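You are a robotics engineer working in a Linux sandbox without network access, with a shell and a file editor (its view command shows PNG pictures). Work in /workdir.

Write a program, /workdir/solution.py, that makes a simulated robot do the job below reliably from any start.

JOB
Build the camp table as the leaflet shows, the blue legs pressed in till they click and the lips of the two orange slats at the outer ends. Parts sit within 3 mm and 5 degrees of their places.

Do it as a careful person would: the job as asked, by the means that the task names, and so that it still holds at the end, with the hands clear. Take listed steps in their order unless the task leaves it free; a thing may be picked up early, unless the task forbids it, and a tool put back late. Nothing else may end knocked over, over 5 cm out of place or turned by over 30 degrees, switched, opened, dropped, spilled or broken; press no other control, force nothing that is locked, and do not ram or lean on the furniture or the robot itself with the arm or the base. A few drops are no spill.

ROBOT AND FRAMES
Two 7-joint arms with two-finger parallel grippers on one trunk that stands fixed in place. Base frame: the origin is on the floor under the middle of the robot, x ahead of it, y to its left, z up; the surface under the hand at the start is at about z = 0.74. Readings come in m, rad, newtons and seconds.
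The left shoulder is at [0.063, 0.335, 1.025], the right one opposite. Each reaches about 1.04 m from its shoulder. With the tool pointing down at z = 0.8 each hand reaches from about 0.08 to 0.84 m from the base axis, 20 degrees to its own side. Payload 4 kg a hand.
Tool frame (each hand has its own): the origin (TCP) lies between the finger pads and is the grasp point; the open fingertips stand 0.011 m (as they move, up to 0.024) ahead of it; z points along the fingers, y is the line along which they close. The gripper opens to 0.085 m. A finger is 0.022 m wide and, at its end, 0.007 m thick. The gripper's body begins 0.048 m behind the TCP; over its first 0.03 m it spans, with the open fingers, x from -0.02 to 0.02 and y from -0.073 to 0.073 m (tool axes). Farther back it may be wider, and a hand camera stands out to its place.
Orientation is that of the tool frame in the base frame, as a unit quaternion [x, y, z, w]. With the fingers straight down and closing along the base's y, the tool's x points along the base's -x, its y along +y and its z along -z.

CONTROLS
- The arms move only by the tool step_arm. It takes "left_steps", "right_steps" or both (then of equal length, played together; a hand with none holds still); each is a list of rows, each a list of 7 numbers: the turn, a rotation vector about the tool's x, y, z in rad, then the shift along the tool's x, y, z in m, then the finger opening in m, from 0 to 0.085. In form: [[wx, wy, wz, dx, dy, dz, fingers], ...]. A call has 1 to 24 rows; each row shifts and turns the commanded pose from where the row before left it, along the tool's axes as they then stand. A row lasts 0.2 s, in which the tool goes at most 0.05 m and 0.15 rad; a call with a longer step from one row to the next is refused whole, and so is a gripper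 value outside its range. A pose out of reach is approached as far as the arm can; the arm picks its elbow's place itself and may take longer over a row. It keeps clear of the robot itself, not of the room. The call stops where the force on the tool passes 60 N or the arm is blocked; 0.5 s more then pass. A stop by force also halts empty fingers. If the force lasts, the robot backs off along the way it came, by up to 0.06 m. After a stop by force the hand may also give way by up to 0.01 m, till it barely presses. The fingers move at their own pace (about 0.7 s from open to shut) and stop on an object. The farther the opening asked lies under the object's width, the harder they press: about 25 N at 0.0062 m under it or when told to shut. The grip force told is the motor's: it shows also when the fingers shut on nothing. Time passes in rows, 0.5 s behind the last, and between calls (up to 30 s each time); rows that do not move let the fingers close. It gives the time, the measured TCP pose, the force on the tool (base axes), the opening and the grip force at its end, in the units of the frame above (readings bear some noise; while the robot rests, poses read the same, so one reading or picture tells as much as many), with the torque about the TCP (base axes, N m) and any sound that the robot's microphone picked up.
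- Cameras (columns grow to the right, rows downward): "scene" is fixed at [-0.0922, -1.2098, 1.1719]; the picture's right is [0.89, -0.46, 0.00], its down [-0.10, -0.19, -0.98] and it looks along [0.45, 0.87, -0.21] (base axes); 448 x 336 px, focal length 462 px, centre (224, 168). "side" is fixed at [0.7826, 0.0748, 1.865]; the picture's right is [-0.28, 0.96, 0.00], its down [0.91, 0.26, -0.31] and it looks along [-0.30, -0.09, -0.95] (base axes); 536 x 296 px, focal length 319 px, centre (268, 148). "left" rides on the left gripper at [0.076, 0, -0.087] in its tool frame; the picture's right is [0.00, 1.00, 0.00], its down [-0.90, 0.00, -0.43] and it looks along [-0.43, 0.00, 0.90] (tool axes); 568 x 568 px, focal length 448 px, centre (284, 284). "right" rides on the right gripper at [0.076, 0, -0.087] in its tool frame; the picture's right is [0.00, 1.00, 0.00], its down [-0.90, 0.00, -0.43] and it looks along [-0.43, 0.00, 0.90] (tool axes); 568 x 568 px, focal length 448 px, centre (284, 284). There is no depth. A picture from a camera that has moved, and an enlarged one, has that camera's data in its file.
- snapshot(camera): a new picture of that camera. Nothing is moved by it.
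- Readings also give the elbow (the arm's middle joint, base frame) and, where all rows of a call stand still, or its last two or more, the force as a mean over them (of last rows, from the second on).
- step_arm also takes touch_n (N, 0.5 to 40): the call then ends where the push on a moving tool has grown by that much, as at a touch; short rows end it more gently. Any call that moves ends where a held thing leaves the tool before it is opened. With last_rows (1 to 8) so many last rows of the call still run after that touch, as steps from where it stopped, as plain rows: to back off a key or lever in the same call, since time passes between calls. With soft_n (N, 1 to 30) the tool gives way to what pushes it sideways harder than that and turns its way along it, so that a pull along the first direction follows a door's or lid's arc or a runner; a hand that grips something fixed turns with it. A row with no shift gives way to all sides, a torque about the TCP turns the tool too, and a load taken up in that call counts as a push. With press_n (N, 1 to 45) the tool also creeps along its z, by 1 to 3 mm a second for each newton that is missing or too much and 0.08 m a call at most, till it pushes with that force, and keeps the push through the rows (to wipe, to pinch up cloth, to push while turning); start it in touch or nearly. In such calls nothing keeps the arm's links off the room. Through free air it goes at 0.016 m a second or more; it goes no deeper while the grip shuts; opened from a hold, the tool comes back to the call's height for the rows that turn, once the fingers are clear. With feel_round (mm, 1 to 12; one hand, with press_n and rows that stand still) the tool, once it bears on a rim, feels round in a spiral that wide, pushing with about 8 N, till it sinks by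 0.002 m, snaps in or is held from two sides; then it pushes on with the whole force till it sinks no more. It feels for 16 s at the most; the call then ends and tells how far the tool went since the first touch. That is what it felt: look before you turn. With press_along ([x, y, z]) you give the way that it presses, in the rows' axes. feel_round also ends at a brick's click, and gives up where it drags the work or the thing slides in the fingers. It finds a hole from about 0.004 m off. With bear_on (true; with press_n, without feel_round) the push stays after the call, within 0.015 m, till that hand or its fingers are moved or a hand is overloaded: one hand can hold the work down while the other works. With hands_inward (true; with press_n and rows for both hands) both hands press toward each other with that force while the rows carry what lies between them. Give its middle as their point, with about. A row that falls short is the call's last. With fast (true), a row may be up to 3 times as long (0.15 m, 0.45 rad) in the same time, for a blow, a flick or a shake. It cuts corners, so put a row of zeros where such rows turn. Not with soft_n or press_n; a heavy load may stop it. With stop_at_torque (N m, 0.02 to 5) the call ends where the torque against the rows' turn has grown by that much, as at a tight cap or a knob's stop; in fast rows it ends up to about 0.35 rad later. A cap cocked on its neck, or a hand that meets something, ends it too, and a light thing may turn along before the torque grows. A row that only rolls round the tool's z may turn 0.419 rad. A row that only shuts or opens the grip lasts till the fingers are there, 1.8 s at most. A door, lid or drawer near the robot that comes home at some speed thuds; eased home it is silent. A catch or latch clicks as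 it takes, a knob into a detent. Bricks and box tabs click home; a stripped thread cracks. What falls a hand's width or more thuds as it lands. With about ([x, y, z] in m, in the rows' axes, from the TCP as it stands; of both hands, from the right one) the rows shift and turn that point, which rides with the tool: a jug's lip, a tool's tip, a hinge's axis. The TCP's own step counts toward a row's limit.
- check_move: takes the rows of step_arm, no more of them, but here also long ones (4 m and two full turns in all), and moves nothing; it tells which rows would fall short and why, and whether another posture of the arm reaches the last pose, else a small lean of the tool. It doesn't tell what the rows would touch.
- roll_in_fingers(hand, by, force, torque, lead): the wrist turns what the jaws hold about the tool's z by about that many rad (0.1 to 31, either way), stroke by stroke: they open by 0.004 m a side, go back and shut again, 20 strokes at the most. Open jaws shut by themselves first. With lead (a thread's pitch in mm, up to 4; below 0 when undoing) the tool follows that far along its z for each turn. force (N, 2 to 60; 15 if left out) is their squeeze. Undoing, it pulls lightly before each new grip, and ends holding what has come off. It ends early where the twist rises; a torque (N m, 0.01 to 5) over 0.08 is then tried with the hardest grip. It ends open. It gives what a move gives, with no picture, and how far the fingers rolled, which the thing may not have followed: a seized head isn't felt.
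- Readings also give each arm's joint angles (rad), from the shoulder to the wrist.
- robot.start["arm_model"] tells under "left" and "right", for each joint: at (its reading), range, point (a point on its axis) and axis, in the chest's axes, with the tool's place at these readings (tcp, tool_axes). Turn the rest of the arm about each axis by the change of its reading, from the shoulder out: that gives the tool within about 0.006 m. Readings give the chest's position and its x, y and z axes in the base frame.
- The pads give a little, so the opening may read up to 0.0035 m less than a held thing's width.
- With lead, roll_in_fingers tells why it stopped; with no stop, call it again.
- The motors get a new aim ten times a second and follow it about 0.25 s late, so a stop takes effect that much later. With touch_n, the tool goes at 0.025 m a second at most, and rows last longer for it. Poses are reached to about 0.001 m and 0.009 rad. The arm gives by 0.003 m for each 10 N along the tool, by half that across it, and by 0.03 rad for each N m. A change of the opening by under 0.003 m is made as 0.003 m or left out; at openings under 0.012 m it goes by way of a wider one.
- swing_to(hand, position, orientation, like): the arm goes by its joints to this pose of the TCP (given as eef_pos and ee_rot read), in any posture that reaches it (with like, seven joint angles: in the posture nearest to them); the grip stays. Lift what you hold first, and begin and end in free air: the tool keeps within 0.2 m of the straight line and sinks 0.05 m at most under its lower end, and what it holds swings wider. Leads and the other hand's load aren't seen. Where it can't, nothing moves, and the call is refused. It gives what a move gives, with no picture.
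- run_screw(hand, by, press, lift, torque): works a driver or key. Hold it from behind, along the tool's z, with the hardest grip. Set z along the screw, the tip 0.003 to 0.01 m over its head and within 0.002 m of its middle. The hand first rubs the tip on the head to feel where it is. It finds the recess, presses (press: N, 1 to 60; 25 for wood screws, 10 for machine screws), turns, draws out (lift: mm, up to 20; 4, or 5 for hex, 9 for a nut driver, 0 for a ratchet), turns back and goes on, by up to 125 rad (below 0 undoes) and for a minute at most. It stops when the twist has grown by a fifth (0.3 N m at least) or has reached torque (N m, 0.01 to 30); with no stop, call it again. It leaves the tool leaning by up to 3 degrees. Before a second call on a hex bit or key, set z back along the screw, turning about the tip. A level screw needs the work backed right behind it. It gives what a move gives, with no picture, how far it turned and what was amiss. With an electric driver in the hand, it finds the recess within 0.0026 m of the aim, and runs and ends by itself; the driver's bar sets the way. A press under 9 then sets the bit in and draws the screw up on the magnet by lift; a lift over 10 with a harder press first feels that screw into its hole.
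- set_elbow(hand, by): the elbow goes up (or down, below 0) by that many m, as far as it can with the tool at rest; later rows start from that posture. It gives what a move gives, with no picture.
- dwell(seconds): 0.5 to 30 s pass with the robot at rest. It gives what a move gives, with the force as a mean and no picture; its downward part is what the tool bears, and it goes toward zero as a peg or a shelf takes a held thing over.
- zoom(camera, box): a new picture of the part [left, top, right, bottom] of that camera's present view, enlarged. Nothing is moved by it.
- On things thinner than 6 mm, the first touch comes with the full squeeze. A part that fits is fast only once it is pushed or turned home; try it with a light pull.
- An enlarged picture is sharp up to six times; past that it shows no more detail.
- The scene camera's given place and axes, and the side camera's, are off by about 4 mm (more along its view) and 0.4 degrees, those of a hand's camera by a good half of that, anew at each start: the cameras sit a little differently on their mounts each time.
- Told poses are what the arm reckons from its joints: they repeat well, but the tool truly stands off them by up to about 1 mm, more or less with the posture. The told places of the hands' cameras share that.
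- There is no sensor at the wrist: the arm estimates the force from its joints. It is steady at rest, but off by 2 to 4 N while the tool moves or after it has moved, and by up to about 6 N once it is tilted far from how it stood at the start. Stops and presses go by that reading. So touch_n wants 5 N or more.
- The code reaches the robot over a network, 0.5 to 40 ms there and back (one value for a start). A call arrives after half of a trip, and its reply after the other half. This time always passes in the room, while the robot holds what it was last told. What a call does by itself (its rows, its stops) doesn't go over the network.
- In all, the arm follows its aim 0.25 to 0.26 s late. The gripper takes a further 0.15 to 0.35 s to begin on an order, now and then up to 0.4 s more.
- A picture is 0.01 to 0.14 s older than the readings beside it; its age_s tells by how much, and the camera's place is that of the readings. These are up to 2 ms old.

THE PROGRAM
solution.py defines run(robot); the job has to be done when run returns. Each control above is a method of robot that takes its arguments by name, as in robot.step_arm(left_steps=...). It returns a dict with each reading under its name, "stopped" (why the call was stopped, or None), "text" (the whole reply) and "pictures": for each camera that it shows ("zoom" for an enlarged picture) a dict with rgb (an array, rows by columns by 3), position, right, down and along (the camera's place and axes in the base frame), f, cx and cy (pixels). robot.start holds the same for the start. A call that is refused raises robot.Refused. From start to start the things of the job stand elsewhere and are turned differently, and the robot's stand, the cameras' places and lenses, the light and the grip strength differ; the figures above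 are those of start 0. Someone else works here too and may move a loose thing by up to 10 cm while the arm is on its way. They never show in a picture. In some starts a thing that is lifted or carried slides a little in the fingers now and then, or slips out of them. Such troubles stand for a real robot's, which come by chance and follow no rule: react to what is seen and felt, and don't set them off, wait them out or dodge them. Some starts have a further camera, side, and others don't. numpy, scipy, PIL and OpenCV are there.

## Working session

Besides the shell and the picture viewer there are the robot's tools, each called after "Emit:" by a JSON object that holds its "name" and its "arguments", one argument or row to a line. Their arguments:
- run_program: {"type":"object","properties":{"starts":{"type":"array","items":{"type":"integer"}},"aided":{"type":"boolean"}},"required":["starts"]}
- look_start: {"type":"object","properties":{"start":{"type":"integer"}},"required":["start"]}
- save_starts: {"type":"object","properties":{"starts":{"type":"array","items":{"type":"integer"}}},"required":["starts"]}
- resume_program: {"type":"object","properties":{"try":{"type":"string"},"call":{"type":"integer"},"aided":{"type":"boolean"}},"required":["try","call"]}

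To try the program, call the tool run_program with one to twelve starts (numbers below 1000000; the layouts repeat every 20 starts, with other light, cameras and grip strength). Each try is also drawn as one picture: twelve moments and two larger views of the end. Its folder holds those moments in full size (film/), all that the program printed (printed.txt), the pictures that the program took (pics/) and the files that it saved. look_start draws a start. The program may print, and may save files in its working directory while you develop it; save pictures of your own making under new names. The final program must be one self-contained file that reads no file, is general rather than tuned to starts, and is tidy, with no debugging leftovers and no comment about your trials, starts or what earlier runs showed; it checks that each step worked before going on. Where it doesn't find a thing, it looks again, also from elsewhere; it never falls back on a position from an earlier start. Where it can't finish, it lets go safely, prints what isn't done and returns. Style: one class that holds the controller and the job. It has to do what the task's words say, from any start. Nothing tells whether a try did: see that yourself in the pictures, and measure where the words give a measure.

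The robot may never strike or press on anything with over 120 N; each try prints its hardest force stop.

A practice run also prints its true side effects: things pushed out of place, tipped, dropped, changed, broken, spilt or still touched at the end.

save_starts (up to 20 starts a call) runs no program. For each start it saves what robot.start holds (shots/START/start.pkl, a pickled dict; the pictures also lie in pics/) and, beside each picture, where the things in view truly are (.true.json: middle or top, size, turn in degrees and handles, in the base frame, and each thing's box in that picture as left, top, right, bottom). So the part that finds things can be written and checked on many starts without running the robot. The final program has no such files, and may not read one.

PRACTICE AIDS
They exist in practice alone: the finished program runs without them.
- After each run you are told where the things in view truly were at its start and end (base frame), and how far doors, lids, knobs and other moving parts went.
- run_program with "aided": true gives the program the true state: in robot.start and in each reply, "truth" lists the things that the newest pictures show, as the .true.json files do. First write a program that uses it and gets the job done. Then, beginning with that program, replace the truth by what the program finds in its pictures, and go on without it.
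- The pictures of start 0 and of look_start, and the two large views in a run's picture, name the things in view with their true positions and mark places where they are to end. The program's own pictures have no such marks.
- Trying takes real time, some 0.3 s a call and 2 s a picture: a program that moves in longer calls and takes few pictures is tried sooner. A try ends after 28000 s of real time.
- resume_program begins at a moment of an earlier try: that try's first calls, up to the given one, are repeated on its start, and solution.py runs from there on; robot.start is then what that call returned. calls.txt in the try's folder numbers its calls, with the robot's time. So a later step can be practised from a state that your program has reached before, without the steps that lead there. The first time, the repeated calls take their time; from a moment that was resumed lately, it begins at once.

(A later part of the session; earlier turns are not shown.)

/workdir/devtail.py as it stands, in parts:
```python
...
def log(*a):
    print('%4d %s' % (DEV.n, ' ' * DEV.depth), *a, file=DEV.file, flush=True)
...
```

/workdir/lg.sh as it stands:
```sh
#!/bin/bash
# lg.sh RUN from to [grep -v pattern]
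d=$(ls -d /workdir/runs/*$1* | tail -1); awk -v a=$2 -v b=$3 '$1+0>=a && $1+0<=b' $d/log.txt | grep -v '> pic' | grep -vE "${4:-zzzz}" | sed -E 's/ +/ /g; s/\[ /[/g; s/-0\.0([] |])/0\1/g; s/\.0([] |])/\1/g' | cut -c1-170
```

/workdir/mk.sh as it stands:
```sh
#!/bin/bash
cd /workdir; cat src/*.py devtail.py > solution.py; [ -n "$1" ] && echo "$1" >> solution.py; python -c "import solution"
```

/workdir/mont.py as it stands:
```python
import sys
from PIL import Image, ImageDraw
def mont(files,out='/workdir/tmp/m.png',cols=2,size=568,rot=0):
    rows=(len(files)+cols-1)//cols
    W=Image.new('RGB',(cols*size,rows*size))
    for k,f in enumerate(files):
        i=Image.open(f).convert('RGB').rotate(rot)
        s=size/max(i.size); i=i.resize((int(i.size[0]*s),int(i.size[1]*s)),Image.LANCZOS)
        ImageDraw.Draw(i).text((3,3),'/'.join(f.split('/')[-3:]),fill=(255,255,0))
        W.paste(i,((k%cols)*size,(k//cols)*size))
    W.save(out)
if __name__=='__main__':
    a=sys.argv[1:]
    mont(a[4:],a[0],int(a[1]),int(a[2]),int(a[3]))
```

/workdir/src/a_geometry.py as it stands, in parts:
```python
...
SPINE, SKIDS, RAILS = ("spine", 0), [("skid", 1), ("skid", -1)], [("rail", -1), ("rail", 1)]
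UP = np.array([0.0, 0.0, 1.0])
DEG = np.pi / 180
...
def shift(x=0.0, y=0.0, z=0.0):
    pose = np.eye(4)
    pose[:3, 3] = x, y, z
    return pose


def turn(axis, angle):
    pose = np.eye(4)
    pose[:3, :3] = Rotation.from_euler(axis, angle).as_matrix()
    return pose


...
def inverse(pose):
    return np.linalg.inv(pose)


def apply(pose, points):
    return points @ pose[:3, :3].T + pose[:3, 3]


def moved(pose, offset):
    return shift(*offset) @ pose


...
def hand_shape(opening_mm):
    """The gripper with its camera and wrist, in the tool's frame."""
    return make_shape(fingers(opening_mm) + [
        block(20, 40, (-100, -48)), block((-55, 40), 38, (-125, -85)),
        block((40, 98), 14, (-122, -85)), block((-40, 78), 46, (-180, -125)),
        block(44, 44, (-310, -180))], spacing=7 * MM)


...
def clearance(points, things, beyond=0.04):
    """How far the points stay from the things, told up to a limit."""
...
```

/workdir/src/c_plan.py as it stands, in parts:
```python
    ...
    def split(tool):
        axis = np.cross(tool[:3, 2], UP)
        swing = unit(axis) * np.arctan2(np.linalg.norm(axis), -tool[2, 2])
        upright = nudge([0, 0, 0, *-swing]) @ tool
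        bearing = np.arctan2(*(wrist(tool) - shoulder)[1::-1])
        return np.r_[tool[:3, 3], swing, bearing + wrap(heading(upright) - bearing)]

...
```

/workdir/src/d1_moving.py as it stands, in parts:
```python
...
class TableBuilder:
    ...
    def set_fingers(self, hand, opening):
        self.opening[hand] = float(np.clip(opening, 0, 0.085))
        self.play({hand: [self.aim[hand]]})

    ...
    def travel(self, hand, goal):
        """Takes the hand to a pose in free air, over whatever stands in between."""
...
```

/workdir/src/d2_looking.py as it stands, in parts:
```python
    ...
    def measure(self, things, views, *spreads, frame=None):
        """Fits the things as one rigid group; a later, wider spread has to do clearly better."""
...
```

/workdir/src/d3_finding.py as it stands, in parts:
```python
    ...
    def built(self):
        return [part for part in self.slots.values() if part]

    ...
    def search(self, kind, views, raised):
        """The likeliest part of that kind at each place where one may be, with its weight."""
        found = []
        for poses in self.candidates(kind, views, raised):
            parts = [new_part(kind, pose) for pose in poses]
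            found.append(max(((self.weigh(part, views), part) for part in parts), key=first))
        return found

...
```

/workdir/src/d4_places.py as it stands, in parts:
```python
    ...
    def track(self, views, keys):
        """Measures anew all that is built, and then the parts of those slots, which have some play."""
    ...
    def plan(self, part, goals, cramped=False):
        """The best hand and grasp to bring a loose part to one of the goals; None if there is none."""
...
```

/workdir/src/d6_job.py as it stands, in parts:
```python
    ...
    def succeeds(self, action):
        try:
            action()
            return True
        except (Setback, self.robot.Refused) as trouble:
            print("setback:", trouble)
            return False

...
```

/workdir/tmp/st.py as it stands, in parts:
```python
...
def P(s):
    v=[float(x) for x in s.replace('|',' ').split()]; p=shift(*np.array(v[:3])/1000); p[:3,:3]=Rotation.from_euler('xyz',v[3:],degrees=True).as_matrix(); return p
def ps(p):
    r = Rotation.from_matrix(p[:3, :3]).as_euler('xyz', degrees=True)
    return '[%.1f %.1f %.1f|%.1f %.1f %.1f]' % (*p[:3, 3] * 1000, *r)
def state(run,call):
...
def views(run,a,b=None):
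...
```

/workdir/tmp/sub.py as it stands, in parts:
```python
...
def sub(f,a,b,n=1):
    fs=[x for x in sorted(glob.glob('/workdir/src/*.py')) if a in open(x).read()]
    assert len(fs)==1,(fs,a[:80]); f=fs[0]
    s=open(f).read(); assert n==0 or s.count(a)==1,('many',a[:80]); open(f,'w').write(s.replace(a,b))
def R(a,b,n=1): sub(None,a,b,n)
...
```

```bash
cd /workdir; sed -n 50,90p src/d2_looking.py; cat tmp/st.py; cat pic.py; ls runs/025_start130 | head; cat runs/025_start130/calls.txt | sed -n 488,496p | cut -c1-200
```

```text
        pictures, tools = [], []
        for x, y in spots:
            for lift in (0, 0.05, 0.1):
                pose = within_reach(self.shoulder[hand], pointing_down((max(x, 0.36), y, height + lift), 0, 25 * DEG))
                if clearance(apply(pose, self.hand_points(hand)), self.obstacles(hand)) > 0.03:
                    break
            self.travel(hand, pose)
            pictures.append(self.snapshot(hand))
            tools.append(self.tool(hand))
        if hand not in self.mount:
            self.calibrate(hand, pictures, tools)
        return [self.view_from(hand, picture) for picture in pictures]

    def survey(self, lookouts):
        """Views of the whole table, each hand on its own side."""
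        return (self.look_down("right", [spot for spot in lookouts if spot[1] < 0], 1.10)
                + self.look_down("left", [spot for spot in lookouts if spot[1] >= 0], 1.10))

    def look_round(self, pose):
        """Closer views of one place, from four sides."""
        x, y = pose[:2, 3]
        hand = self.busy if abs(y) < 0.12 else HANDS[int(y < 0)]
        corners = ((-0.11, -0.08), (0.03, -0.08), (0.03, 0.08), (-0.11, 0.08))
        return self.look_down(hand, [(x + dx, y + dy) for dx, dy in corners], self.table + 0.27)

    def measure(self, things, views, *spreads, frame=None):
        """Fits the things as one rigid group; a later, wider spread has to do clearly better."""
        others = [t for t in self.parts + self.fixtures if not among(t, [*things, *self.held.values()])]
        frame = level(things[0].pose) if frame is None else frame
        bare_leg = things[0].kind == "leg" and (among(things[0], self.held.values()) or not stands(things[0]))
        best = None
        for spread in spreads:
            result = fit(things, views, spread, frame, others, bare_leg)
            result.poses = [result.motion @ thing.pose for thing in things]
            result.good = result.count >= 25 and result.share > 0.3
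            result.evidence = result.count * (result.share - 0.25)
            if not best or result.evidence > 1.05 * max(best.evidence, 0) + 6:
                best = result
        return best

    def locate(self, things, views, *spreads, frame=None):
"""state(run, call): a TableBuilder with the model as the log has it"""
import sys,os,re,pickle; sys.path.insert(0,"/workdir"); os.environ['NEW']='1'
from vt import *
from PIL import Image
def rundir(x): return sorted(glob.glob('/workdir/runs/*%s*'%x))[-1]
def P(s):
    v=[float(x) for x in s.replace('|',' ').split()]; p=shift(*np.array(v[:3])/1000); p[:3,:3]=Rotation.from_euler('xyz',v[3:],degrees=True).as_matrix(); return p
def ps(p):
    r = Rotation.from_matrix(p[:3, :3]).as_euler('xyz', degrees=True)
    return '[%.1f %.1f %.1f|%.1f %.1f %.1f]' % (*p[:3, 3] * 1000, *r)
def state(run,call):
    d=rundir(run); rec=pickle.load(open(d+'/rec.pkl','rb'))
    b=TableBuilder(SimpleNamespace(start=rec[0][2])); L=[l for l in open(d+'/log.txt') if l.split()[0].isdigit() and int(l.split()[0])<=call]
    rec=[r for r in rec if not isinstance(r[2],str)]
    b.reading=next(r[2] for r in rec[call::-1] if 'left_opening' in r[2]); b.aim={h:b.tool(h) for h in HANDS}
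    lines=[l for l in L if " missing [" in l]; parse=lambda l:[new_part(k,P(s)) for k,s in re.findall(r'(\w+)\[([^\]|]*\|[^\]]*)\]',l)]
    m=re.findall(r'\[([^\]\[|]*\|[^\]]*)\]',[l for l in L if '  mat [' in l][0]); b.mat=body(MAT,P(m[0])); top=b.mat.pose[2,3]; b.table=top-MAT_THICKNESS
    b.fixtures=[body(LEAFLET,P(x)) for x in m[1:]]; b.parts=parse(lines[0])
    for part in b.loose(*SLATS)+list(filter(stands,b.parts)):
        b.fixtures.append(body(CUP if part.kind=='leg' else RACK,shift(*part.pose[:2,3],top)@turn('z',heading(b.mat.pose))))
    b.choose_site(); b.parts=parse(lines[-1]); miss=eval(lines[-1].split('missing')[1])
    sp=[re.search(r'\[([^\]]*)\]',l).group(1) for l in L if re.search(r' fit spine\S* v\d+ ',l) and 'BAD' not in l]
    for key in b.slots:
        if b.missing(key[0])>(key[0] in miss) and all(b.slots[k] for k in parents(key)):
            pose=b.goal(key)
            if key==SPINE: s=P(sp[-1]); pose=shift(*s[:2,3],pose[2,3])@turn('z',heading(pose)+wrap(heading(s)-heading(pose),np.pi))
            b.slots[key]=new_part(key[0],pose); b.parts.append(b.slots[key])
    return b
def pics(run):
    d=rundir(run); rec=[r for r in pickle.load(open(d+'/rec.pkl','rb')) if not isinstance(r[2],str)]
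    fs=sorted([f for f in glob.glob(d+'/pics/*.png') if '/000_' not in f],key=lambda f:int(f.split('/')[-1].split('_')[0]))
    return {n:(f,next(r[2] for r in rec[n::-1] if 'left_opening' in r[2])) for n,f in zip([i for i,r in enumerate(rec) if r[0]=='snapshot'],fs)}
_cal={}
def views(run,a,b=None):
    D=pics(run); out=[]
    if run not in _cal:
        _cal[run]={}
        for h in HANDS:
            Q=[load(f) for f,_ in D.values() if f.endswith(h+'.png')][:5]
            res=fit([body(pads_shape(85.1),np.eye(4))],[make_view(p,MOUNT) for p in Q],(1.6, 1.6, 2.6, 0.25, 0.25, 0.25),MOUNT); _cal[run][h]=inverse(res.motion)@MOUNT,colour_cast(Q)
    for n in (a if b is None else [n for n in D if a<=n<=b]):
        f,r=D[n]; h='left' if f.endswith('left.png') else 'right'; p=load(f); tool=camera_pose(p)@inverse(MOUNT); M,C=_cal[run][h]
        v=make_view(p,tool@M,[body(fingers_shape(round(r[h+'_opening']*1000)),tool)],C); v.tool=tool; v.n=n; out.append(v)
    return out
def show(V,things,size=420,cols=3,at=None,half=130,name='a'):
    ims=[]
    for v in V:
        im=draw(v,things,scale=2) if things else cv2.resize(v.rgb,None,fx=2,fy=2)
        if at is not None:
            u=np.clip(project(v,np.array([at]))[0][0].astype(int),half,568-half)*2; im=im[u[1]-2*half:u[1]+2*half,u[0]-2*half:u[0]+2*half]
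        im=cv2.resize(im,(size,size),interpolation=cv2.INTER_AREA); cv2.putText(im,str(v.n),(4,16),0,.5,(255,255,0)); ims.append(im)
    while len(ims)%cols: ims.append(ims[0]*0)
    Image.fromarray(np.vstack([np.hstack(ims[i:i+cols]) for i in range(0,len(ims),cols)])).save('/workdir/tmp/%s.png'%name)
"""pic.py RUN size cols call...: raw pictures of these snapshot calls"""
import sys,glob
from mont import mont
d=sorted(glob.glob('/workdir/runs/*%s*'%sys.argv[1]))[-1]
files=sorted([f for f in glob.glob(d+'/pics/*.png') if '/000_' not in f],key=lambda f:int(f.split('/')[-1].split('_')[0]))
calls=[int(l.split()[0]) for l in open(d+'/calls.txt') if 'snapshot' in l]
M=dict(zip(calls,files))
if __name__=='__main__':
    mont([M[int(c)] for c in sys.argv[4:]],'/workdir/tmp/a.png',int(sys.argv[3]),int(sys.argv[2]))
    print([M[int(c)] for c in sys.argv[4:]])
calls.txt
film
film.png
log.txt
pics
printed.txt
rec.pkl
solution.py
488 614.0 s snapshot
489 635.9 s step_arm
490 637.2 s step_arm
491 638.0 s step_arm
492 639.7 s step_arm
493 643.6 s step_arm
494 644.3 s step_arm
495 645.0 s step_arm
496 650.4 s step_arm
```

```bash
cd /workdir; python pic.py 025_start130 380 4 479 482 485 488 498 501 504 507
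```

```text
['/workdir/runs/025_start130/pics/522_left.png', '/workdir/runs/025_start130/pics/525_left.png', '/workdir/runs/025_start130/pics/528_left.png', '/workdir/runs/025_start130/pics/531_left.png', '/workdir/runs/025_start130/pics/542_left.png', '/workdir/runs/025_start130/pics/545_left.png', '/workdir/runs/025_start130/pics/548_left.png', '/workdir/runs/025_start130/pics/551_left.png']
```

View /workdir/tmp/a.png

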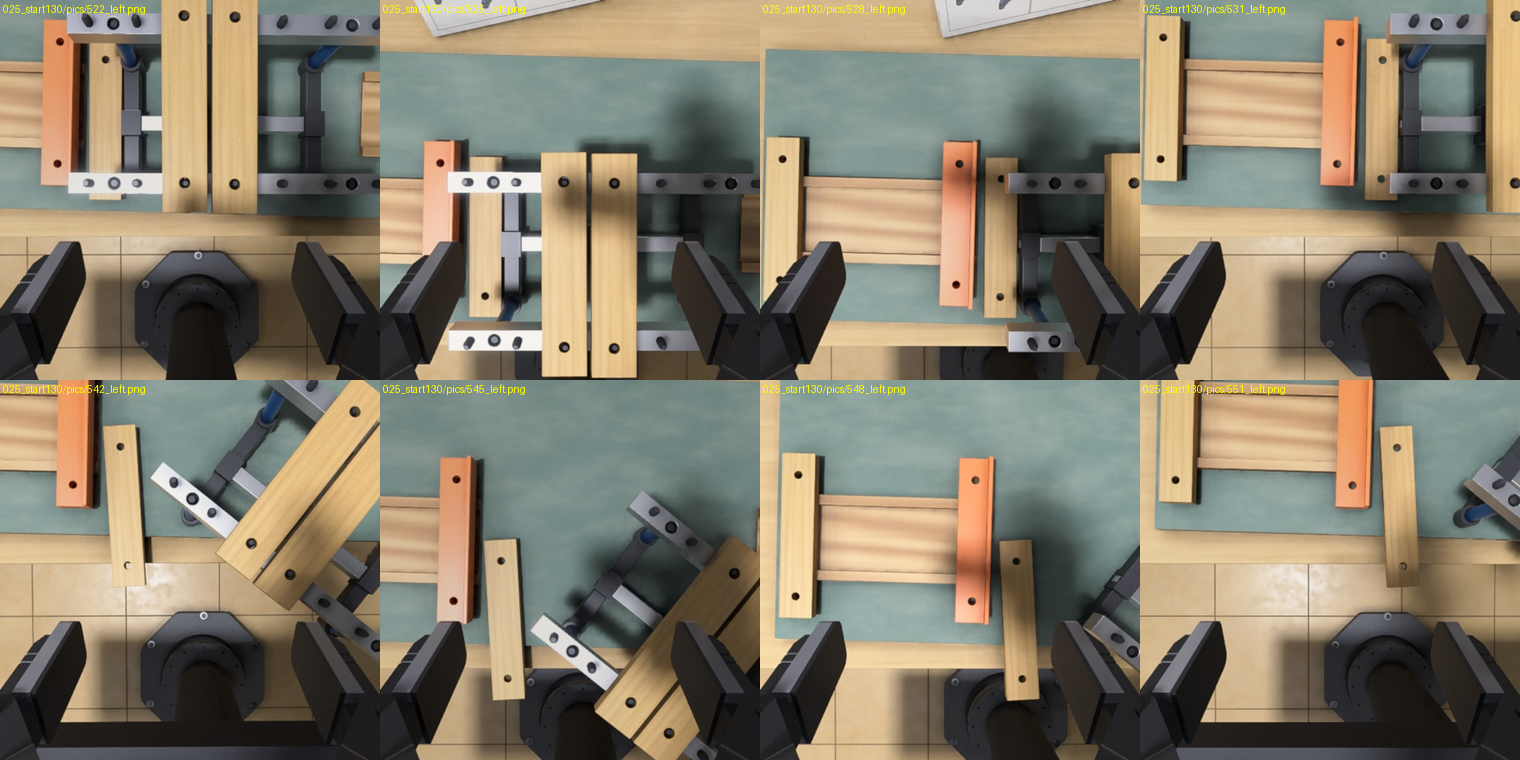

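```bash
cd /workdir; ./lg.sh 025_start121 340 420 'sfit|weight' | cut -c1-150
```

```text
 341 > l 3 [468.3 -28.8 1012.4|-179.7 14.3 -89.2] F [2. 0. -0.2] w 60 q7 0.65 
 343 fit spine+6 v2 [537.3 14.5 767.5|0 0 91] d [-0.5 -0.3 -0. ] 0.5 n2294 s0.40 x0.39 
 343 fit rail v2 [467.5 13.9 848|0.1 0 90.5] d [-0.7 -0.2 -0.5] 0.2 n945 s0.57 x0.44 
 343 fill (rail,1) t=359 clock=428
 343 inspect 
 344 > l 16 [428.1 -65.5 1011.3|179.9 -25 0] F [-0.4 0.2 -2. ] w 84.8 q7 -1.19 
 347 > l 4 [568.2 -65.8 1010.3|179.9 -24.6 0] F [0.8 -1.8 -0.2] w 84.8 q7 -0.90 
 350 > l 5 [567.5 95.2 1009.3|179.7 -24.8 0] F [-0.3 -1.3 -1.7] w 84.8 q7 -0.68 
 353 > l 4 [427.2 94.8 1010.1|179.8 -25 0.1] F [0.5 -1.1 -0.7] w 84.8 q7 -1.02 
 355 fit spine+7 v4 [538 14.3 767.5|0 0 90.8] d [0.7 -0.2 -0. ] 0.2 n7793 s0.42 x0.42 
 355 fit spine v4 [538.5 14.6 767.5|0 0 90.3] d [0.5 0.3 -0. ] 0.4 n1906 s0.55 x0.52 
 355 fit skid+2 v4 [537.6 120.2 767.5|0 0 1.3] d [0.7 0.4 -0. ] 0.7 n2069 s0.44 x0.47 
 355 fit skid+2 v4 [538.6 -90.8 767.5|0 0 0.9] d [-1. 0.5 0. ] 0.2 n2179 s0.41 x0.37 
 355 take left rail[749.2 5.5 763.8|0.8 -0.1 -90.3] way[-10.9 0 16.7|180 42 180]38 
 356 > l 19 [748.9 89.9 861.8|179.5 42.2 89.3] F [-1.3 -1.3 -3.1] w 37.6 q7 -1.39 
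 358 fit rail v1 [749.5 5.5 763.7|0.8 -0.2 -90.2] d [0.3 0.1 -0.1] 0.2 n517 s0.46 x0.36 
 359 > l 2 [748.4 43.1 810.2|179.2 42.7 89.4] F [-1. -1.5 -3.7] w 37.6 q7 -1.37 
 361 fit rail v1 [749.3 4.4 763.8|0.7 -0.1 -90.2] d [-0.2 -1.2 0.1] 0.1 n399 s0.38 x0.16 
 361 fit rail v2 [749.4 5.2 763.7|0.9 -0.2 -90.2] d [0.1 0.9 -0.1] 0.2 n910 s0.40 x0.24 
 361 fit rail v2 [749.4 5.5 763.8|1 -0.2 -90.2] d [0. 0.2 0.1] 0 n906 s0.40 x0.24 
 361 fit rail v2 [756.9 5.9 762.8|90.9 0.4 -88.3] d [7.5 0.7 -0.9] 2 n631 s0.14 x0.02 BAD
 361 fit rail v2 [749.4 6.5 764.2|-179.1 0.1 -90.1] d [-0. 1.3 0.4] 0.3 n231 s0.44 x0.57 
 361 fit rail v2 [743.3 6.7 763.4|-89 -0.3 -89.7] d [-6.1 1.4 -0.3] 0.5 n995 s0.21 x0.03 BAD
 362 > l 1 [749.1 38.1 804.2|179.1 42.6 89.4] F [-1. -1.3 -3. ] w 37.6 q7 -1.38 
 363 > l 4 [749.3 15.7 779.7|179.3 42.6 89.5] F [-0.7 -2.2 -2.5] w 37.6 q7 -1.38 
 364 > l 1 [749.3 15.5 780.8|179.2 42.5 89.5] F [-1. -0.5 -1.1] w 18 q7 -1.39 
 364 take = True
 365 > l 3 [749.1 15.9 810.4|179.2 42.5 89.5] F [-0.2 -2.1 -3.6] w 18 q7 -1.42 
 365 insert left (rail,1) [0 0 0|0 0 180] 
 365 line_up left (rail,1) [0 0 0|0 0 180] [0. 0. 23.] 
 366 > l 7 [609.3 27.5 912.2|180 42.3 90.4] F [-2. -0.7 -3.6] w 18 q7 -1.27 
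 368 fit rail v1 [609.4 16.8 895.2|-0.5 0.4 -89.9] d [0. 0.4 -0.1] 0.8 n234 s0.34 x0.16 
 368 fit spine+7 v1 [539.6 16.6 767.5|0 0 90.5] d [1.1 2. -0. ] 0.1 n529 s0.46 x0.48 
 369 > l 1 [609.9 29.4 893.2|179.2 42.8 90.2] F [-1.1 -1.8 -3.4] w 18 q7 -1.22 
 370 > l 1 [609.6 29 887.5|179.3 42.8 90.3] F [-0.6 -1.6 -3.4] w 18 q7 -1.20 
 372 fit rail v1 [610 18.1 871|-0.3 0 -89.5] d [-0.1 -0.2 0.2] 0.4 n233 s0.33 x0.13 
 372 fit spine+7 v2 [539.5 15.6 767.5|0 0 90.3] d [-0. -1. -0.] 0.2 n1192 s0.43 x0.46 
 373 > l 1 [608.9 28.4 888.1|179.3 42.7 90.2] F [-0.4 -1.2 -2.6] w 18 q7 -1.20 
 375 fit rail v1 [609 20.6 857.9|-0.4 9.6 -89.2] d [0. 3.2 -13.7] 9.6 n59 s0.73 x0.09 
 375 fit spine+7 v2 [539.6 16.5 767.5|0 0 90.4] d [0. 0.9 0. ] 0.1 n631 s0.46 x0.46 
 376 > l 3 [609.9 30.9 899.2|178.7 52.5 89.2] F [-1.7 -1.9 -3.8] w 18 q7 -1.03 
 378 fit rail v1 [610.4 18.7 868.4|0 0.8 -89.8] d [0.1 0.7 -2.3] 1.1 n57 s0.68 x0.00 
 378 fit spine+7 v2 [539.6 16.6 767.5|0 0 90.5] d [0. 0.2 0. ] 0 n529 s0.46 x0.48 
 379 > l 1 [609.9 30.7 901.7|179 53.6 89.8] F [0.9 -1.6 -4.2] w 18 q7 -1.02 
 381 fit rail v1 [609.9 16.5 873.2|-0.4 -1.3 -89.4] d [-0.1 -1.5 2.3] 1.1 n59 s0.67 x0.07 
 381 fit spine+7 v2 [539.6 16.6 767.5|0 0 90.5] d [0. 0. 0.] 0 n529 s0.46 x0.48 
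 382 > l 1 [610.4 31.6 899.3|178.6 52.4 89.4] F [-0.5 -1.1 -3.4] w 18 q7 -1.03 
 382 feed left [-0. -0. -1000.] 0.013 0.01 
 383 > l 5 [609.9 31.9 886.3|178.6 52.4 89.4] F [-0.9 -2.2 -2.9] w 18 q7 -1.00 
 384 > l 3 [610.1 32 879.1|178.3 51.8 89.2] F [-1.6 -1.5 0. ] w 18 q7 -1.00 
 384 feed = True
 386 fit rail v1 [610.6 17.3 855.3|0 -1.7 -89.3] d [-0.2 -1.3 5.2] 2.3 n65 s0.67 x0.55 
 387 > l 4 [609.5 33 899|178.7 52.7 89.5] F [-0.2 -1.3 -4.9] w 18 q7 -1.03 
 387 line_up left (rail,1) [0 0 0|0 0 180] [0. 0. 23.] 
 388 > l 1 [609.9 33 920.7|178.6 50.4 89.4] F [-0.9 -0.3 -7.5] w 18 q7 -1.11 
 390 fit rail v1 [610.2 18.8 896.8|-0.6 -0.2 -89.5] d [-0.1 -0.1 -0. ] 0.6 n61 s0.72 x0.10 
 390 fit spine+7 v1 [539.6 16.6 767.5|0 0 90.5] d [0. 0. 0.] 0 n0 s0.00 x0.00 BAD
 390 fit spine+7 v1 [539.6 16.6 767.5|0 0 90.5] d [0. 0. 0.] 0 n0 s0.00 x0.00 BAD
 390 SETBACK the frame is no longer where it was
 390 withdraw 
 391 > l 1 [610 33 921|178.6 50.4 89.4] F [-0.9 -0.2 -7.3] w 18 q7 -1.11 
 392 > l 3 [609.9 32.6 959.7|178.3 50.2 89.1] F [-0.5 -0.5 -7.9] w 18 q7 -1.19 
 392 fill (rail,1) t=401 clock=486
 392 insert left (rail,1) [0 0 0|0 0 180] 
 392 line_up left (rail,1) [0 0 0|0 0 180] [0. 0. 23.] 
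 393 > l 2 [608.4 32.2 919.1|178.1 50.3 88.7] F [-2.2 -1.8 -6.1] w 18 q7 -1.10 
 395 fit rail v1 [608.9 16.8 895|-0.3 -0.1 -89.3] d [0. -1.3 -0. ] 0.4 n86 s0.53 x0.38 
 395 fit spine+7 v1 [539.6 16.6 767.5|0 0 90.5] d [0. 0. 0.] 0 n0 s0.00 x0.00 BAD
 395 fit spine+7 v1 [539.6 16.6 767.5|0 0 90.5] d [0. 0. 0.] 0 n0 s0.00 x0.00 BAD
 395 SETBACK the frame is no longer where it was
 395 withdraw 
 396 > l 1 [608.4 32.2 919|178.1 50.2 88.7] F [-2.4 -2.1 -6.4] w 18 q7 -1.10 
 397 > l 3 [608.4 31.5 958.9|177.5 49.9 88.3] F [-0.9 -2.3 -7.6] w 18 q7 -1.18 
 397 lay_aside left 
 397 set_down left [690 15 764.5|0 0 -90.4] 
 398 > l 4 [693.2 27.2 862.3|177.4 46.3 88] F [-7.6 -2.4 27.2] w 18 q7 -1.24 
 399 SETBACK the left hand did not get through
 399 withdraw 
 400 > l 1 [693.6 27.3 862.3|177.3 46.2 88] F [-6.8 -2.6 26.7] w 18 q7 -1.24 
 401 > l 3 [690.5 32.3 877.9|177.7 50 87.4] F [-0.4 -1.7 -3.6] w 18 q7 -1.20 
 401 lay_aside left 
 401 set_down left [690 15 764.5|0 0 -90.4] 
 402 > l 3 [697.5 30.5 860.3|174.9 44.6 86.8] F [-1.3 -1. 0.3] w 18 q7 -1.23 in row 3 (left hand): the force on the tool passed its limit a 
 402 SETBACK the left hand did not get through
 402 withdraw 
 403 > l 1 [697.8 29.3 861.2|174.6 45.1 86.3] F [-1.7 -1. -0.3] w 18 q7 -1.22 
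 404 > l 3 [697.5 28.8 900.5|174.7 45.5 86.1] F [-0.2 -0.5 -3.5] w 18 q7 -1.27 
 404 lay_aside left 
 404 set_down left [690 15 764.5|0 0 -90.4] 
 405 > l 3 [699.7 28 859.8|175 44.3 86.6] F [-2.9 -0.3 -0.2] w 18 q7 -1.24 in row 3 (left hand): the arm was blocked; the commanded pose 
 405 SETBACK the left hand did not get through
 405 withdraw 
 406 > l 1 [699.5 26.7 860.2|174.7 44.5 86.3] F [-1.2 -0.8 0.4] w 18 q7 -1.23 
 407 > l 3 [699.2 26.2 899.7|174.8 44.8 86.3] F [-1. -0.7 -3.4] w 18 q7 -1.29 
 407 lay_aside left 
 407 set_down left [690 15 764.5|0 0 -90.4] 
 408 > l 3 [698.9 28.7 858.9|175.3 43.8 87] F [-1.3 -0.9 -0.4] w 18 q7 -1.25 in row 3 (left hand): the arm was blocked; the commanded pose 
 408 SETBACK the left hand did not get through
 409 > l 6 [698.8 27.3 858.7|175.3 43.7 87.1] F [-1. -1. -1.8] w 18 q7 -1.25 in row 1 (left hand): the force on the tool changed by as much 
 409 let_go left 
 410 > l 1 [698.7 27.4 859.2|175.3 43.9 86.7] F [-1.9 -1.4 -0.6] w 28 q7 -1.25 
 411 > l 2 [696.4 54.5 886.7|175.2 44.1 86.8] F [-1. -0.6 -2.8] w 28 q7 -1.25 
 412 > l 19 [362.2 523.1 1014.5|179.2 -0.1 16.8] F [1.1 -1.7 -0.5] w 28 q7 0.31 
 414 > l 1 [361 520.6 1020.3|179.9 0.1 16.9] F [0.7 -0.5 -1.8] w 28 q7 0.29 
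 414 END t=449
```

```bash
cd /workdir; python pic.py 025_start121 380 4 358 361 368 372 375 378 386 390
```

```text
['/workdir/runs/025_start121/pics/396_left.png', '/workdir/runs/025_start121/pics/399_left.png', '/workdir/runs/025_start121/pics/406_left.png', '/workdir/runs/025_start121/pics/410_left.png', '/workdir/runs/025_start121/pics/413_left.png', '/workdir/runs/025_start121/pics/416_left.png', '/workdir/runs/025_start121/pics/425_left.png', '/workdir/runs/025_start121/pics/429_left.png']
```

View /workdir/tmp/a.png

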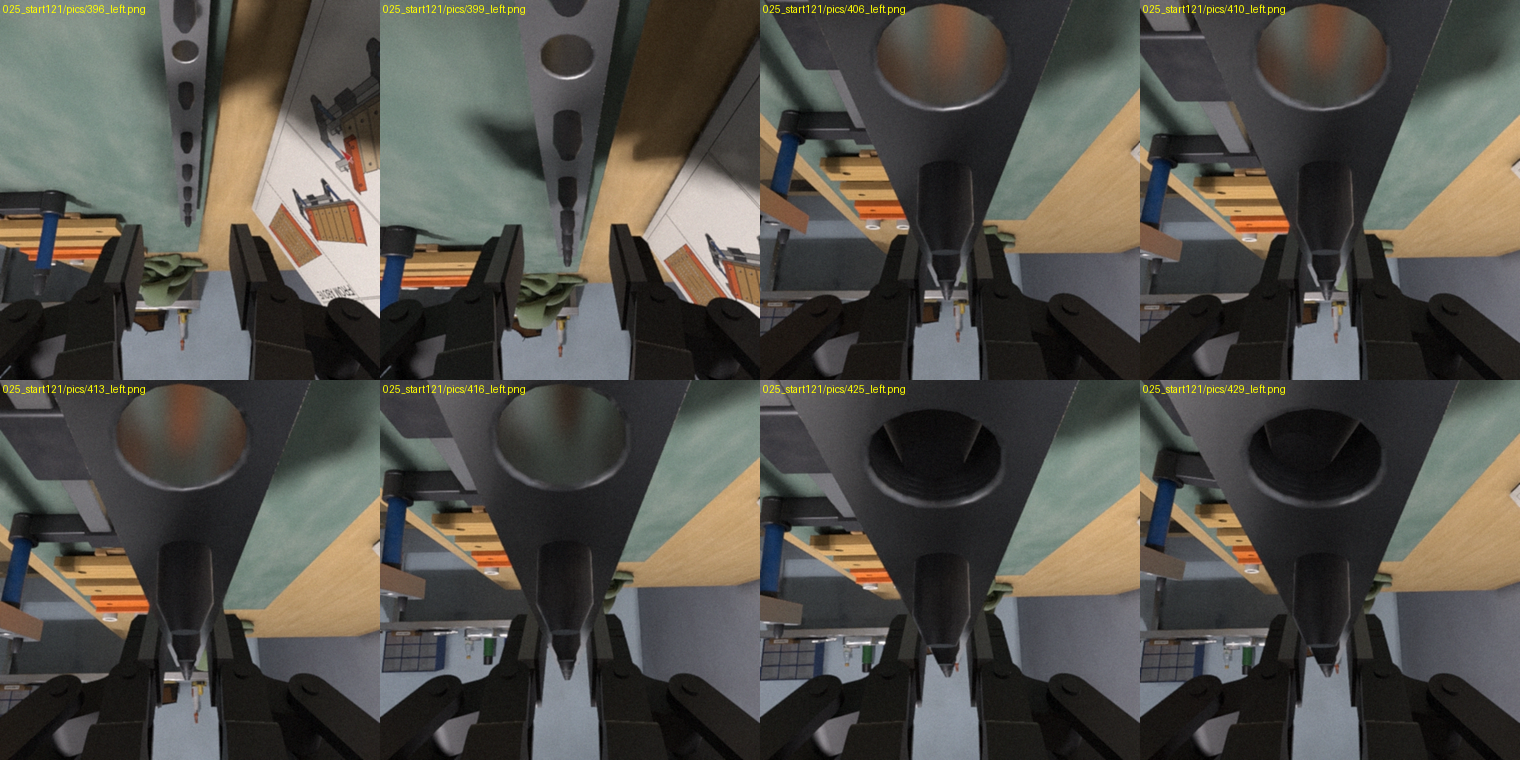

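```bash
cd /workdir; cat > tmp/leans.py <<'E'
import glob,re,collections,numpy as np
from scipy.spatial.transform import Rotation as R
C=collections.defaultdict(list)
for d in sorted(glob.glob('runs/0[12]*')):
    try: L=open(d+'/log.txt').read().split('\n')
    except: continue
    for i,l in enumerate(L):
        m=re.search(r'take (left|right) (\w+)\[[^\]]*\] way\[([^\]]*)\]',l)
        if not m: continue
        # find the closing pose
        for k in range(i+1,min(i+40,len(L))):
            if 'take = True' in L[k]:
                p=re.search(r'\[([^\]]*)\]',L[k-1]).group(1); r=[float(x) for x in p.split('|')[1].split()]
                M=R.from_euler('xyz',r,degrees=True).as_matrix(); lean=np.degrees(np.arcsin(M[2,0]))
                nxt=' '.join(L[k:k+6]); what='ins' if 'insert' in nxt else 'other'
                fits=[re.search(r'n(\d+) s([\d.]+)',x).groups() for x in L[k:k+25] if re.search(r' fit %s v1'%m.group(2),x)]
                C[m.group(2),what,int(round(lean/7.5)*7.5)].append((d[5:],fits[:1])); break
            if 'SETBACK' in L[k] or 'take = False' in L[k]: break
for k in sorted(C):
    f=np.array([[float(x) for x in v[1][0]] for v in C[k] if v[1]])
    print(k,len(C[k]), np.round(np.median(f,axis=0),2) if len(f) else '', np.round(f.min(axis=0),2) if len(f) else '', [v[0] for v in C[k]][-4:] if abs(k[2])>=30 else '')
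E
python tmp/leans.py
```

```text
('bamboo', 'ins', -15) 38 [139.     0.79] [137.     0.62] 
('bamboo', 'ins', -7) 1 [107.     0.82] [107.     0.82] 
('bamboo', 'ins', 0) 199 [110.     0.76] [100.     0.58] 
('bamboo', 'ins', 15) 1 [120.     0.86] [120.     0.86] 
('bamboo', 'other', -15) 1   
('bamboo', 'other', -7) 1 [108.     0.77] [108.     0.77] 
('bamboo', 'other', 0) 2 [105.     0.82] [105.     0.82] 
('leg', 'ins', -37) 1 [222.     0.61] [222.     0.61] ['024_start120']
('leg', 'ins', -22) 1 [225.     0.58] [225.     0.58] 
('leg', 'ins', -15) 15 [211.     0.52] [186.     0.46] 
('leg', 'ins', 0) 172 [217.     0.46] [1.44e+02 1.20e-01] 
('leg', 'ins', 7) 1 [227.     0.51] [227.     0.51] 
('leg', 'ins', 15) 22 [224.     0.52] [215.     0.44] 
('leg', 'ins', 22) 5 [179.     0.55] [162.     0.49] 
('leg', 'ins', 37) 4 [197.     0.58] [197.     0.54] ['022_start107', '022_start109', '022_start109', '024_start120']
('leg', 'other', -7) 1 [193.    0.5] [193.    0.5] 
('leg', 'other', 0) 2 [227.     0.56] [227.     0.56] 
('orange', 'ins', -15) 16 [220.     0.61] [220.     0.57] 
('orange', 'ins', -7) 5 [174.     0.71] [173.     0.59] 
('orange', 'ins', 0) 68 [174.     0.65] [166.     0.46] 
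('orange', 'other', -15) 1 [212.     0.73] [212.     0.73] 
('orange', 'other', 0) 4 [159.    0.7] [93.    0.57] 
('rail', 'ins', -45) 4 [234.    0.5] [205.     0.34] ['016_start61', '019_start81', '024_start121', '025_start121']
('rail', 'ins', -30) 4 [383.5    0.52] [378.     0.51] ['018_start70', '022_start110', '025_start130', '025_start131']
('rail', 'ins', -15) 13 [365.5    0.56] [327.     0.49] 
('rail', 'ins', -7) 2 [261.     0.51] [261.     0.51] 
('rail', 'ins', 0) 77 [261.     0.54] [231.     0.46] 
('rail', 'ins', 15) 3 [266.     0.55] [252.     0.54] 
('rail', 'ins', 30) 1   ['024_start123']
('rail', 'other', -7) 1 [131.    0.5] [131.    0.5] 
('rail', 'other', 0) 6 [262.     0.52] [129.    0.5] 
('rail', 'other', 7) 2 [246.5    0.52] [225.    0.5] 
('rail', 'other', 15) 3 [238.     0.56] [196.     0.53] 
('skid', 'ins', -37) 3 [215.     0.65] [183.     0.54] ['016_start66', '019_start86', '023_start126']
('skid', 'ins', -30) 2 [357.5    0.51] [355.     0.51] ['018_start69', '025_start133']
('skid', 'ins', -22) 3 [325.     0.47] [314.     0.45] 
('skid', 'ins', -7) 30 [304.     0.52] [248.     0.42] 
('skid', 'ins', 0) 49 [295.     0.52] [250.     0.38] 
('skid', 'ins', 7) 24 [260.5    0.63] [239.     0.51] 
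('skid', 'ins', 22) 6 [370.     0.58] [345.     0.54] 
('skid', 'ins', 30) 1   ['024_start123']
('skid', 'other', -22) 1   
('skid', 'other', -15) 1 [364.     0.63] [364.     0.63] 
('skid', 'other', -7) 1   
('skid', 'other', 0) 10 [276.     0.54] [233.    0.4] 
('skid', 'other', 7) 1 [275.     0.48] [275.     0.48] 
('skid', 'other', 15) 1 [322.     0.49] [322.     0.49] 
('spine', 'other', 0) 61 [307.     0.61] [295.     0.48] 
```

```bash
cd /workdir/tmp; cat > sh130.py <<'E'
from st import *
b=state('025_start130',488)
for p in b.parts: print(p.kind,ps(p.pose))
pts=hand_shape(0).skin
for x in np.arange(652,570,-8):
    t=P('%f 137.5 781.5|179.8 -30 -90.6'%x)
    print(x,[(p.kind,round(1000*clearance(apply(t,pts),[p]),1)) for p in b.built() if clearance(apply(t,pts),[p])<0.02])
E
python sh130.py
```

```text
orange [544.1 -339.8 769.3|0.4 0.0 178.4]
orange [557.9 177.9 769.1|0.2 -0.1 178.5]
bamboo [546.1 -272.0 769.5|-0.5 0.0 -1.6]
bamboo [563.6 382.1 768.5|-0.1 0.0 -1.5]
bamboo [540.7 126.6 761.0|-1.0 -0.2 -0.6]
spine [533.9 -11.0 767.0|0.0 0.0 89.9]
skid [534.1 94.0 767.0|0.0 0.0 -0.1]
skid [533.7 -116.0 767.0|0.0 0.0 -0.1]
leg [604.1 93.9 759.0|0.0 0.0 -0.1]
leg [464.1 94.1 759.0|0.0 0.0 -0.1]
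leg [603.7 -116.1 759.0|0.0 0.0 -0.1]
leg [463.7 -115.9 759.0|0.0 0.0 -0.1]
rail [463.9 -10.9 848.0|0.0 0.0 89.9]
rail [603.9 -11.1 848.0|0.0 0.0 89.9]
bamboo [533.9 -11.0 863.0|0.0 0.0 -0.1]
bamboo [534.0 31.0 863.0|0.0 0.0 -0.1]
652 [('rail', np.float64(8.8))]
644 [('rail', np.float64(8.3))]
636 [('skid', np.float64(19.9)), ('rail', np.float64(8.3))]
628 [('skid', np.float64(15.8)), ('rail', np.float64(8.3))]
620 [('skid', np.float64(13.3)), ('leg', np.float64(18.1)), ('rail', np.float64(8.3))]
612 [('skid', np.float64(12.5)), ('leg', np.float64(17.3)), ('rail', np.float64(8.3))]
604 [('skid', np.float64(12.3)), ('leg', np.float64(17.1)), ('rail', np.float64(8.5))]
596 [('skid', np.float64(12.3)), ('leg', np.float64(17.1)), ('rail', np.float64(8.3))]
588 [('skid', np.float64(13.1)), ('leg', np.float64(17.9)), ('rail', np.float64(8.3))]
580 [('skid', np.float64(15.1)), ('rail', np.float64(8.3))]
572 [('spine', np.float64(18.4)), ('skid', np.float64(14.0)), ('rail', np.float64(7.8))]
```

```bash
cd /workdir; cat tmp/sub.py; cat > tmp/e1.py <<'E'
exec(open('/workdir/tmp/sub.py').read())
R('''        self.opening[hand] = 0.0
        self.travel(hand, moved(tool, drop * UP))
        self.set_fingers(hand, 0.0)
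''','''        self.set_fingers(hand, 0.0)
        self.travel(hand, moved(tool, drop * UP))
''')
R('"""Shuts the fingers that far over a pose and feels down to it; tells if they got there."""',
  '"""Brings the shut fingers that far over a pose and feels down to it; tells if they got there."""')
R('''            if not best or result.evidence > 1.05 * max(best.evidence, 0) + 6:
                best = result
''','''            result.hits = result.count * result.share * result.good
            if not best or (result.evidence > 1.05 * max(best.evidence, 0) + 6 and result.hits >= 0.8 * best.hits):
                best = result
''')
R('''frame, sideways, leans = turn("x", quarters * np.pi / 2), quarters % 2, (0, -15, 15, -30, 30, -42, 42)
''','''frame, sideways = turn("x", quarters * np.pi / 2), quarters % 2
    leans = (0, -15, 15, -30, 30, 42) + (-42,) * cramped     # the last leaves the camera a poor view
''')
R('''poses = [(None, plan.start), (part, moved(plan.start, stroke / 2)), (part, plan.end)]''',
  '''poses = [(None, plan.start)] + [(part, moved(plan.end, -back * stroke)) for back in (0, 0.25, 0.5, 0.75)]''')
R('''    def has_left(self, key, views):''','''    def find_frame(self, views):
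        """Searches widely for the frame, which has been pushed away."""
        built, middle, results = self.built(), self.slots[SPINE].pose, []
        poses, offsets = [part.pose for part in built], (-0.06, 0, 0.06)
        for x, y, yaw in itertools.product(offsets, offsets, range(-40, 41, 20)):
            for part, pose in zip(built, poses):
                part.pose = middle @ shift(x, y) @ turn("z", yaw * DEG) @ inverse(middle) @ pose
            results.append(self.measure(built, views[:8], (25, 25, 0, 0, 0, 7)))
        best = max(results, key=lambda result: result.evidence)
        for part, pose in zip(built, best.poses if best.good else poses):
            part.pose = pose

    def has_left(self, key, views):''')
R('''        with suppress(Setback):
            self.track(views, [SPINE, *SKIDS])
''','''        if not self.succeeds(lambda: self.track(views, [SPINE, *SKIDS])) and len(self.built()) > 2:
            self.find_frame(views)
''')
E
python tmp/e1.py; ./mk.sh; cd tmp; cat > ff.py <<'E'
from st import *
import time
b=state('025_start130',488)
for a,c in ((496,507),(520,531),(508,531)):
    b=state('025_start130',488)
    V=views('025_start130',a,c); t=time.time(); b.find_frame(V); print(a,c,time.time()-t,ps(b.slots[SPINE].pose)); r=b.measure(b.built(),V,(3,3,0,0,0,1)); print(r.count,r.share)
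E
python ff.py
```

```text
import glob
def sub(f,a,b,n=1):
    fs=[x for x in sorted(glob.glob('/workdir/src/*.py')) if a in open(x).read()]
    assert len(fs)==1,(fs,a[:80]); f=fs[0]
    s=open(f).read(); assert n==0 or s.count(a)==1,('many',a[:80]); open(f,'w').write(s.replace(a,b))
def R(a,b,n=1): sub(None,a,b,n)
def D(name,new):
    """replace a whole def"""
    import re
    hits=[]
    for f in sorted(glob.glob('/workdir/src/*.py')):
        s=open(f).read(); m=re.search(r'^( *)def %s\('%name,s,re.M)
        if m and len(m.group(1))<=4: hits.append((f,s,m))
    assert len(hits)==1,(name,len(hits)); f,s,m=hits[0]; ind=len(m.group(1))
    e=re.search(r'\n+(?= {0,%d}[^\s)\]])'%ind,s[m.end():]); end=m.end()+e.start() if e else len(s.rstrip('\n'))
    new=new.strip('\n')
    open(f,'w').write(s[:m.start()]+new+s[end:] if new else s[:m.start()]+s[end:].lstrip('\n'))
V=B=G=C=None
496 507 46.059717416763306 [442.3 -81.7 767.0|0.0 -0.0 51.4]
4053 0.49702483459364044
520 531 49.814537048339844 [442.3 -81.3 767.0|-0.0 -0.0 51.4]
7012 0.4983903608586241
508 531 87.56981158256531 [442.3 -81.3 767.0|-0.0 -0.0 51.5]
9386 0.49771601964160755
```

```bash
cd /workdir; cat replay.py | head -60; cat > tmp/big.py <<'E'
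import glob,re,numpy as np
for d in sorted(glob.glob('runs/0[12]*')):
    if int(d[5:8])<16: continue
    try: L=open(d+'/log.txt').read().split('\n')
    except: continue
    held=False; prev=None
    for l in L:
        if 'take = True' in l: held=True; prev=None
        if 'let_go' in l or 'left the' in l: held=False
        m=re.search(r' fit (\w+) v1 \[[^\]]*\] d \[([^\]]*)\] ([\d.]+) n(\d+) s([\d.]+)',l)
        if held and m:
            dd=np.array(m.group(2).split(),float)
            if np.linalg.norm(dd)>3.5 or float(m.group(3))>4: print(d[5:],l.split()[0],m.group(1),dd,m.group(3),m.group(4),m.group(5),'prev',prev)
            prev=m.group(4),m.group(5)
E
python tmp/big.py
```

```text
"""replay.py RUN upto [from] : replays a recorded run offline; draws overlays of fits in calls from..upto"""
import sys,pickle,glob
sys.path.insert(0,'/workdir')
import os
if not os.environ.get('NEW') and len(sys.argv)>1 and glob.glob('/workdir/runs/*%s*'%sys.argv[1]): os.environ['SRC']=sorted(glob.glob('/workdir/runs/*%s*'%sys.argv[1]))[-1]+'/solution.py'
from vt import *
exec(open('/workdir/devtail.py').read())
class Done(BaseException): pass
class Mock:
    class Refused(Exception): pass
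    def __init__(s,d,upto):
        s.d=d; s.rec=pickle.load(open(d+'/rec.pkl','rb')); s.start=s.rec[0][2]; s.i=0; s.n=0; s.upto=upto
        s.files=sorted([f for f in glob.glob(d+'/pics/*.png') if '/000_' not in f],key=lambda f:int(f.split('/')[-1].split('_')[0]))
    def __getattr__(s,name):
        def f(**k):
            s.i+=1
            if s.n>=s.upto or s.i>=len(s.rec): raise Done
            nm,kk,r=s.rec[s.i]
            if nm!=name: print('diverged at',s.n,nm,name); raise Done
            if isinstance(r,str): raise s.Refused(r)
            s.n+=1; r=dict(r)
            if name=='snapshot': r['pictures']={k['camera']:load(s.files.pop(0))}
            return r
        return f
def rundir(x): return sorted(glob.glob('/workdir/runs/*%s*'%x))[-1]
def replay(d,upto,hook=None):
    if hook: DEV.hook=hook
    try: run(Mock(rundir(d),upto),'/workdir/tmp/replay_%s.txt'%d)
    except Done: pass
    return DEV.b
016_start62 34 spine [ 0.1 -1.  -5.9] 0.7 321 0.61 prev None
016_start62 76 skid [-0.6  3.1 -3.3] 2.7 273 0.45 prev None
018_start69 219 leg [-5.8 -8.5  3.7] 7.1 226 0.42 prev None
018_start69 337 leg [ 8.8 -0.3  0.1] 5.8 225 0.43 prev ('225', '0.45')
018_start69 406 leg [-2.3 -3.4  0.7] 2.2 224 0.37 prev None
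018_start69 411 leg [2.8 4.  0.7] 2.8 225 0.41 prev ('224', '0.37')
018_start69 827 leg [ 2.2  3.1 -0. ] 3.3 202 0.60 prev ('200', '0.60')
018_start70 179 leg [-2.  -3.8  0.5] 2.4 206 0.46 prev None
018_start70 184 leg [1.7 3.8 0.2] 2.5 210 0.50 prev ('206', '0.46')
018_start72 187 leg [-2.  -3.7  1.5] 2.5 222 0.48 prev None
018_start72 192 leg [1.9 3.8 0. ] 2.7 221 0.51 prev ('222', '0.48')
019_start81 543 leg [-7.6 -4.7  0.6] 5.7 198 0.43 prev None
019_start81 686 rail [ 0.  -0.1  0.2] 4.1 236 0.57 prev ('243', '0.56')
019_start82 603 orange [-3.5  0.   0.6] 0.5 170 0.73 prev None
019_start86 150 skid [  1.4   0.1 -15.8] 11.8 183 0.66 prev None
019_start86 159 skid [-3.4 -0.  -1.3] 0.4 182 0.73 prev ('192', '0.57')
020_start95 77 spine [-0.2  0.5 -4.6] 2.0 326 0.63 prev None
022_start104 187 leg [ 2.2  3.6 -0.2] 1.9 144 0.12 prev None
022_start104 195 leg [ 4.9  0.2 -0.2] 2.5 144 0.23 prev ('144', '0.12')
022_start110 465 bamboo [ 1.4  0.4 -3.5] 1.4 158 0.58 prev None
023_start126 121 skid [ -3.9   0.  -16.1] 12.8 182 0.63 prev ('255', '0.52')
023_start134 73 spine [ 0.   1.6 -3.4] 2.6 327 0.58 prev None
023_start134 596 bamboo [ 1.3  0.1 -5.3] 0.2 141 0.82 prev None
024_start120 808 orange [-1.6  0.1 -3.2] 0.5 179 0.76 prev None
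024_start125 596 bamboo [-1.   0.3  5.4] 1.3 100 0.58 prev None
025_start103 755 orange [ 1.   0.9 -0. ] 5.3 281 0.62 prev ('284', '0.78')
025_start121 375 rail [  0.    3.2 -13.7] 9.6 59 0.73 prev ('233', '0.33')
025_start121 386 rail [-0.2 -1.3  5.2] 2.3 65 0.67 prev ('59', '0.67')
025_start124 149 skid [-2.1 10.8 -8.9] 7.9 322 0.49 prev None
025_start124 155 skid [-0.4 -7.3  6.3] 7.0 545 0.54 prev ('323', '0.50')
025_start124 158 skid [ 0.  -4.7  5.7] 7.1 590 0.50 prev ('545', '0.54')
025_start129 399 bamboo [ 0.4 -0.1 -3.2] 4.2 122 0.79 prev ('350', '0.48')
025_start133 742 bamboo [ 0.2  0.  -4.1] 0.6 110 0.73 prev None
```

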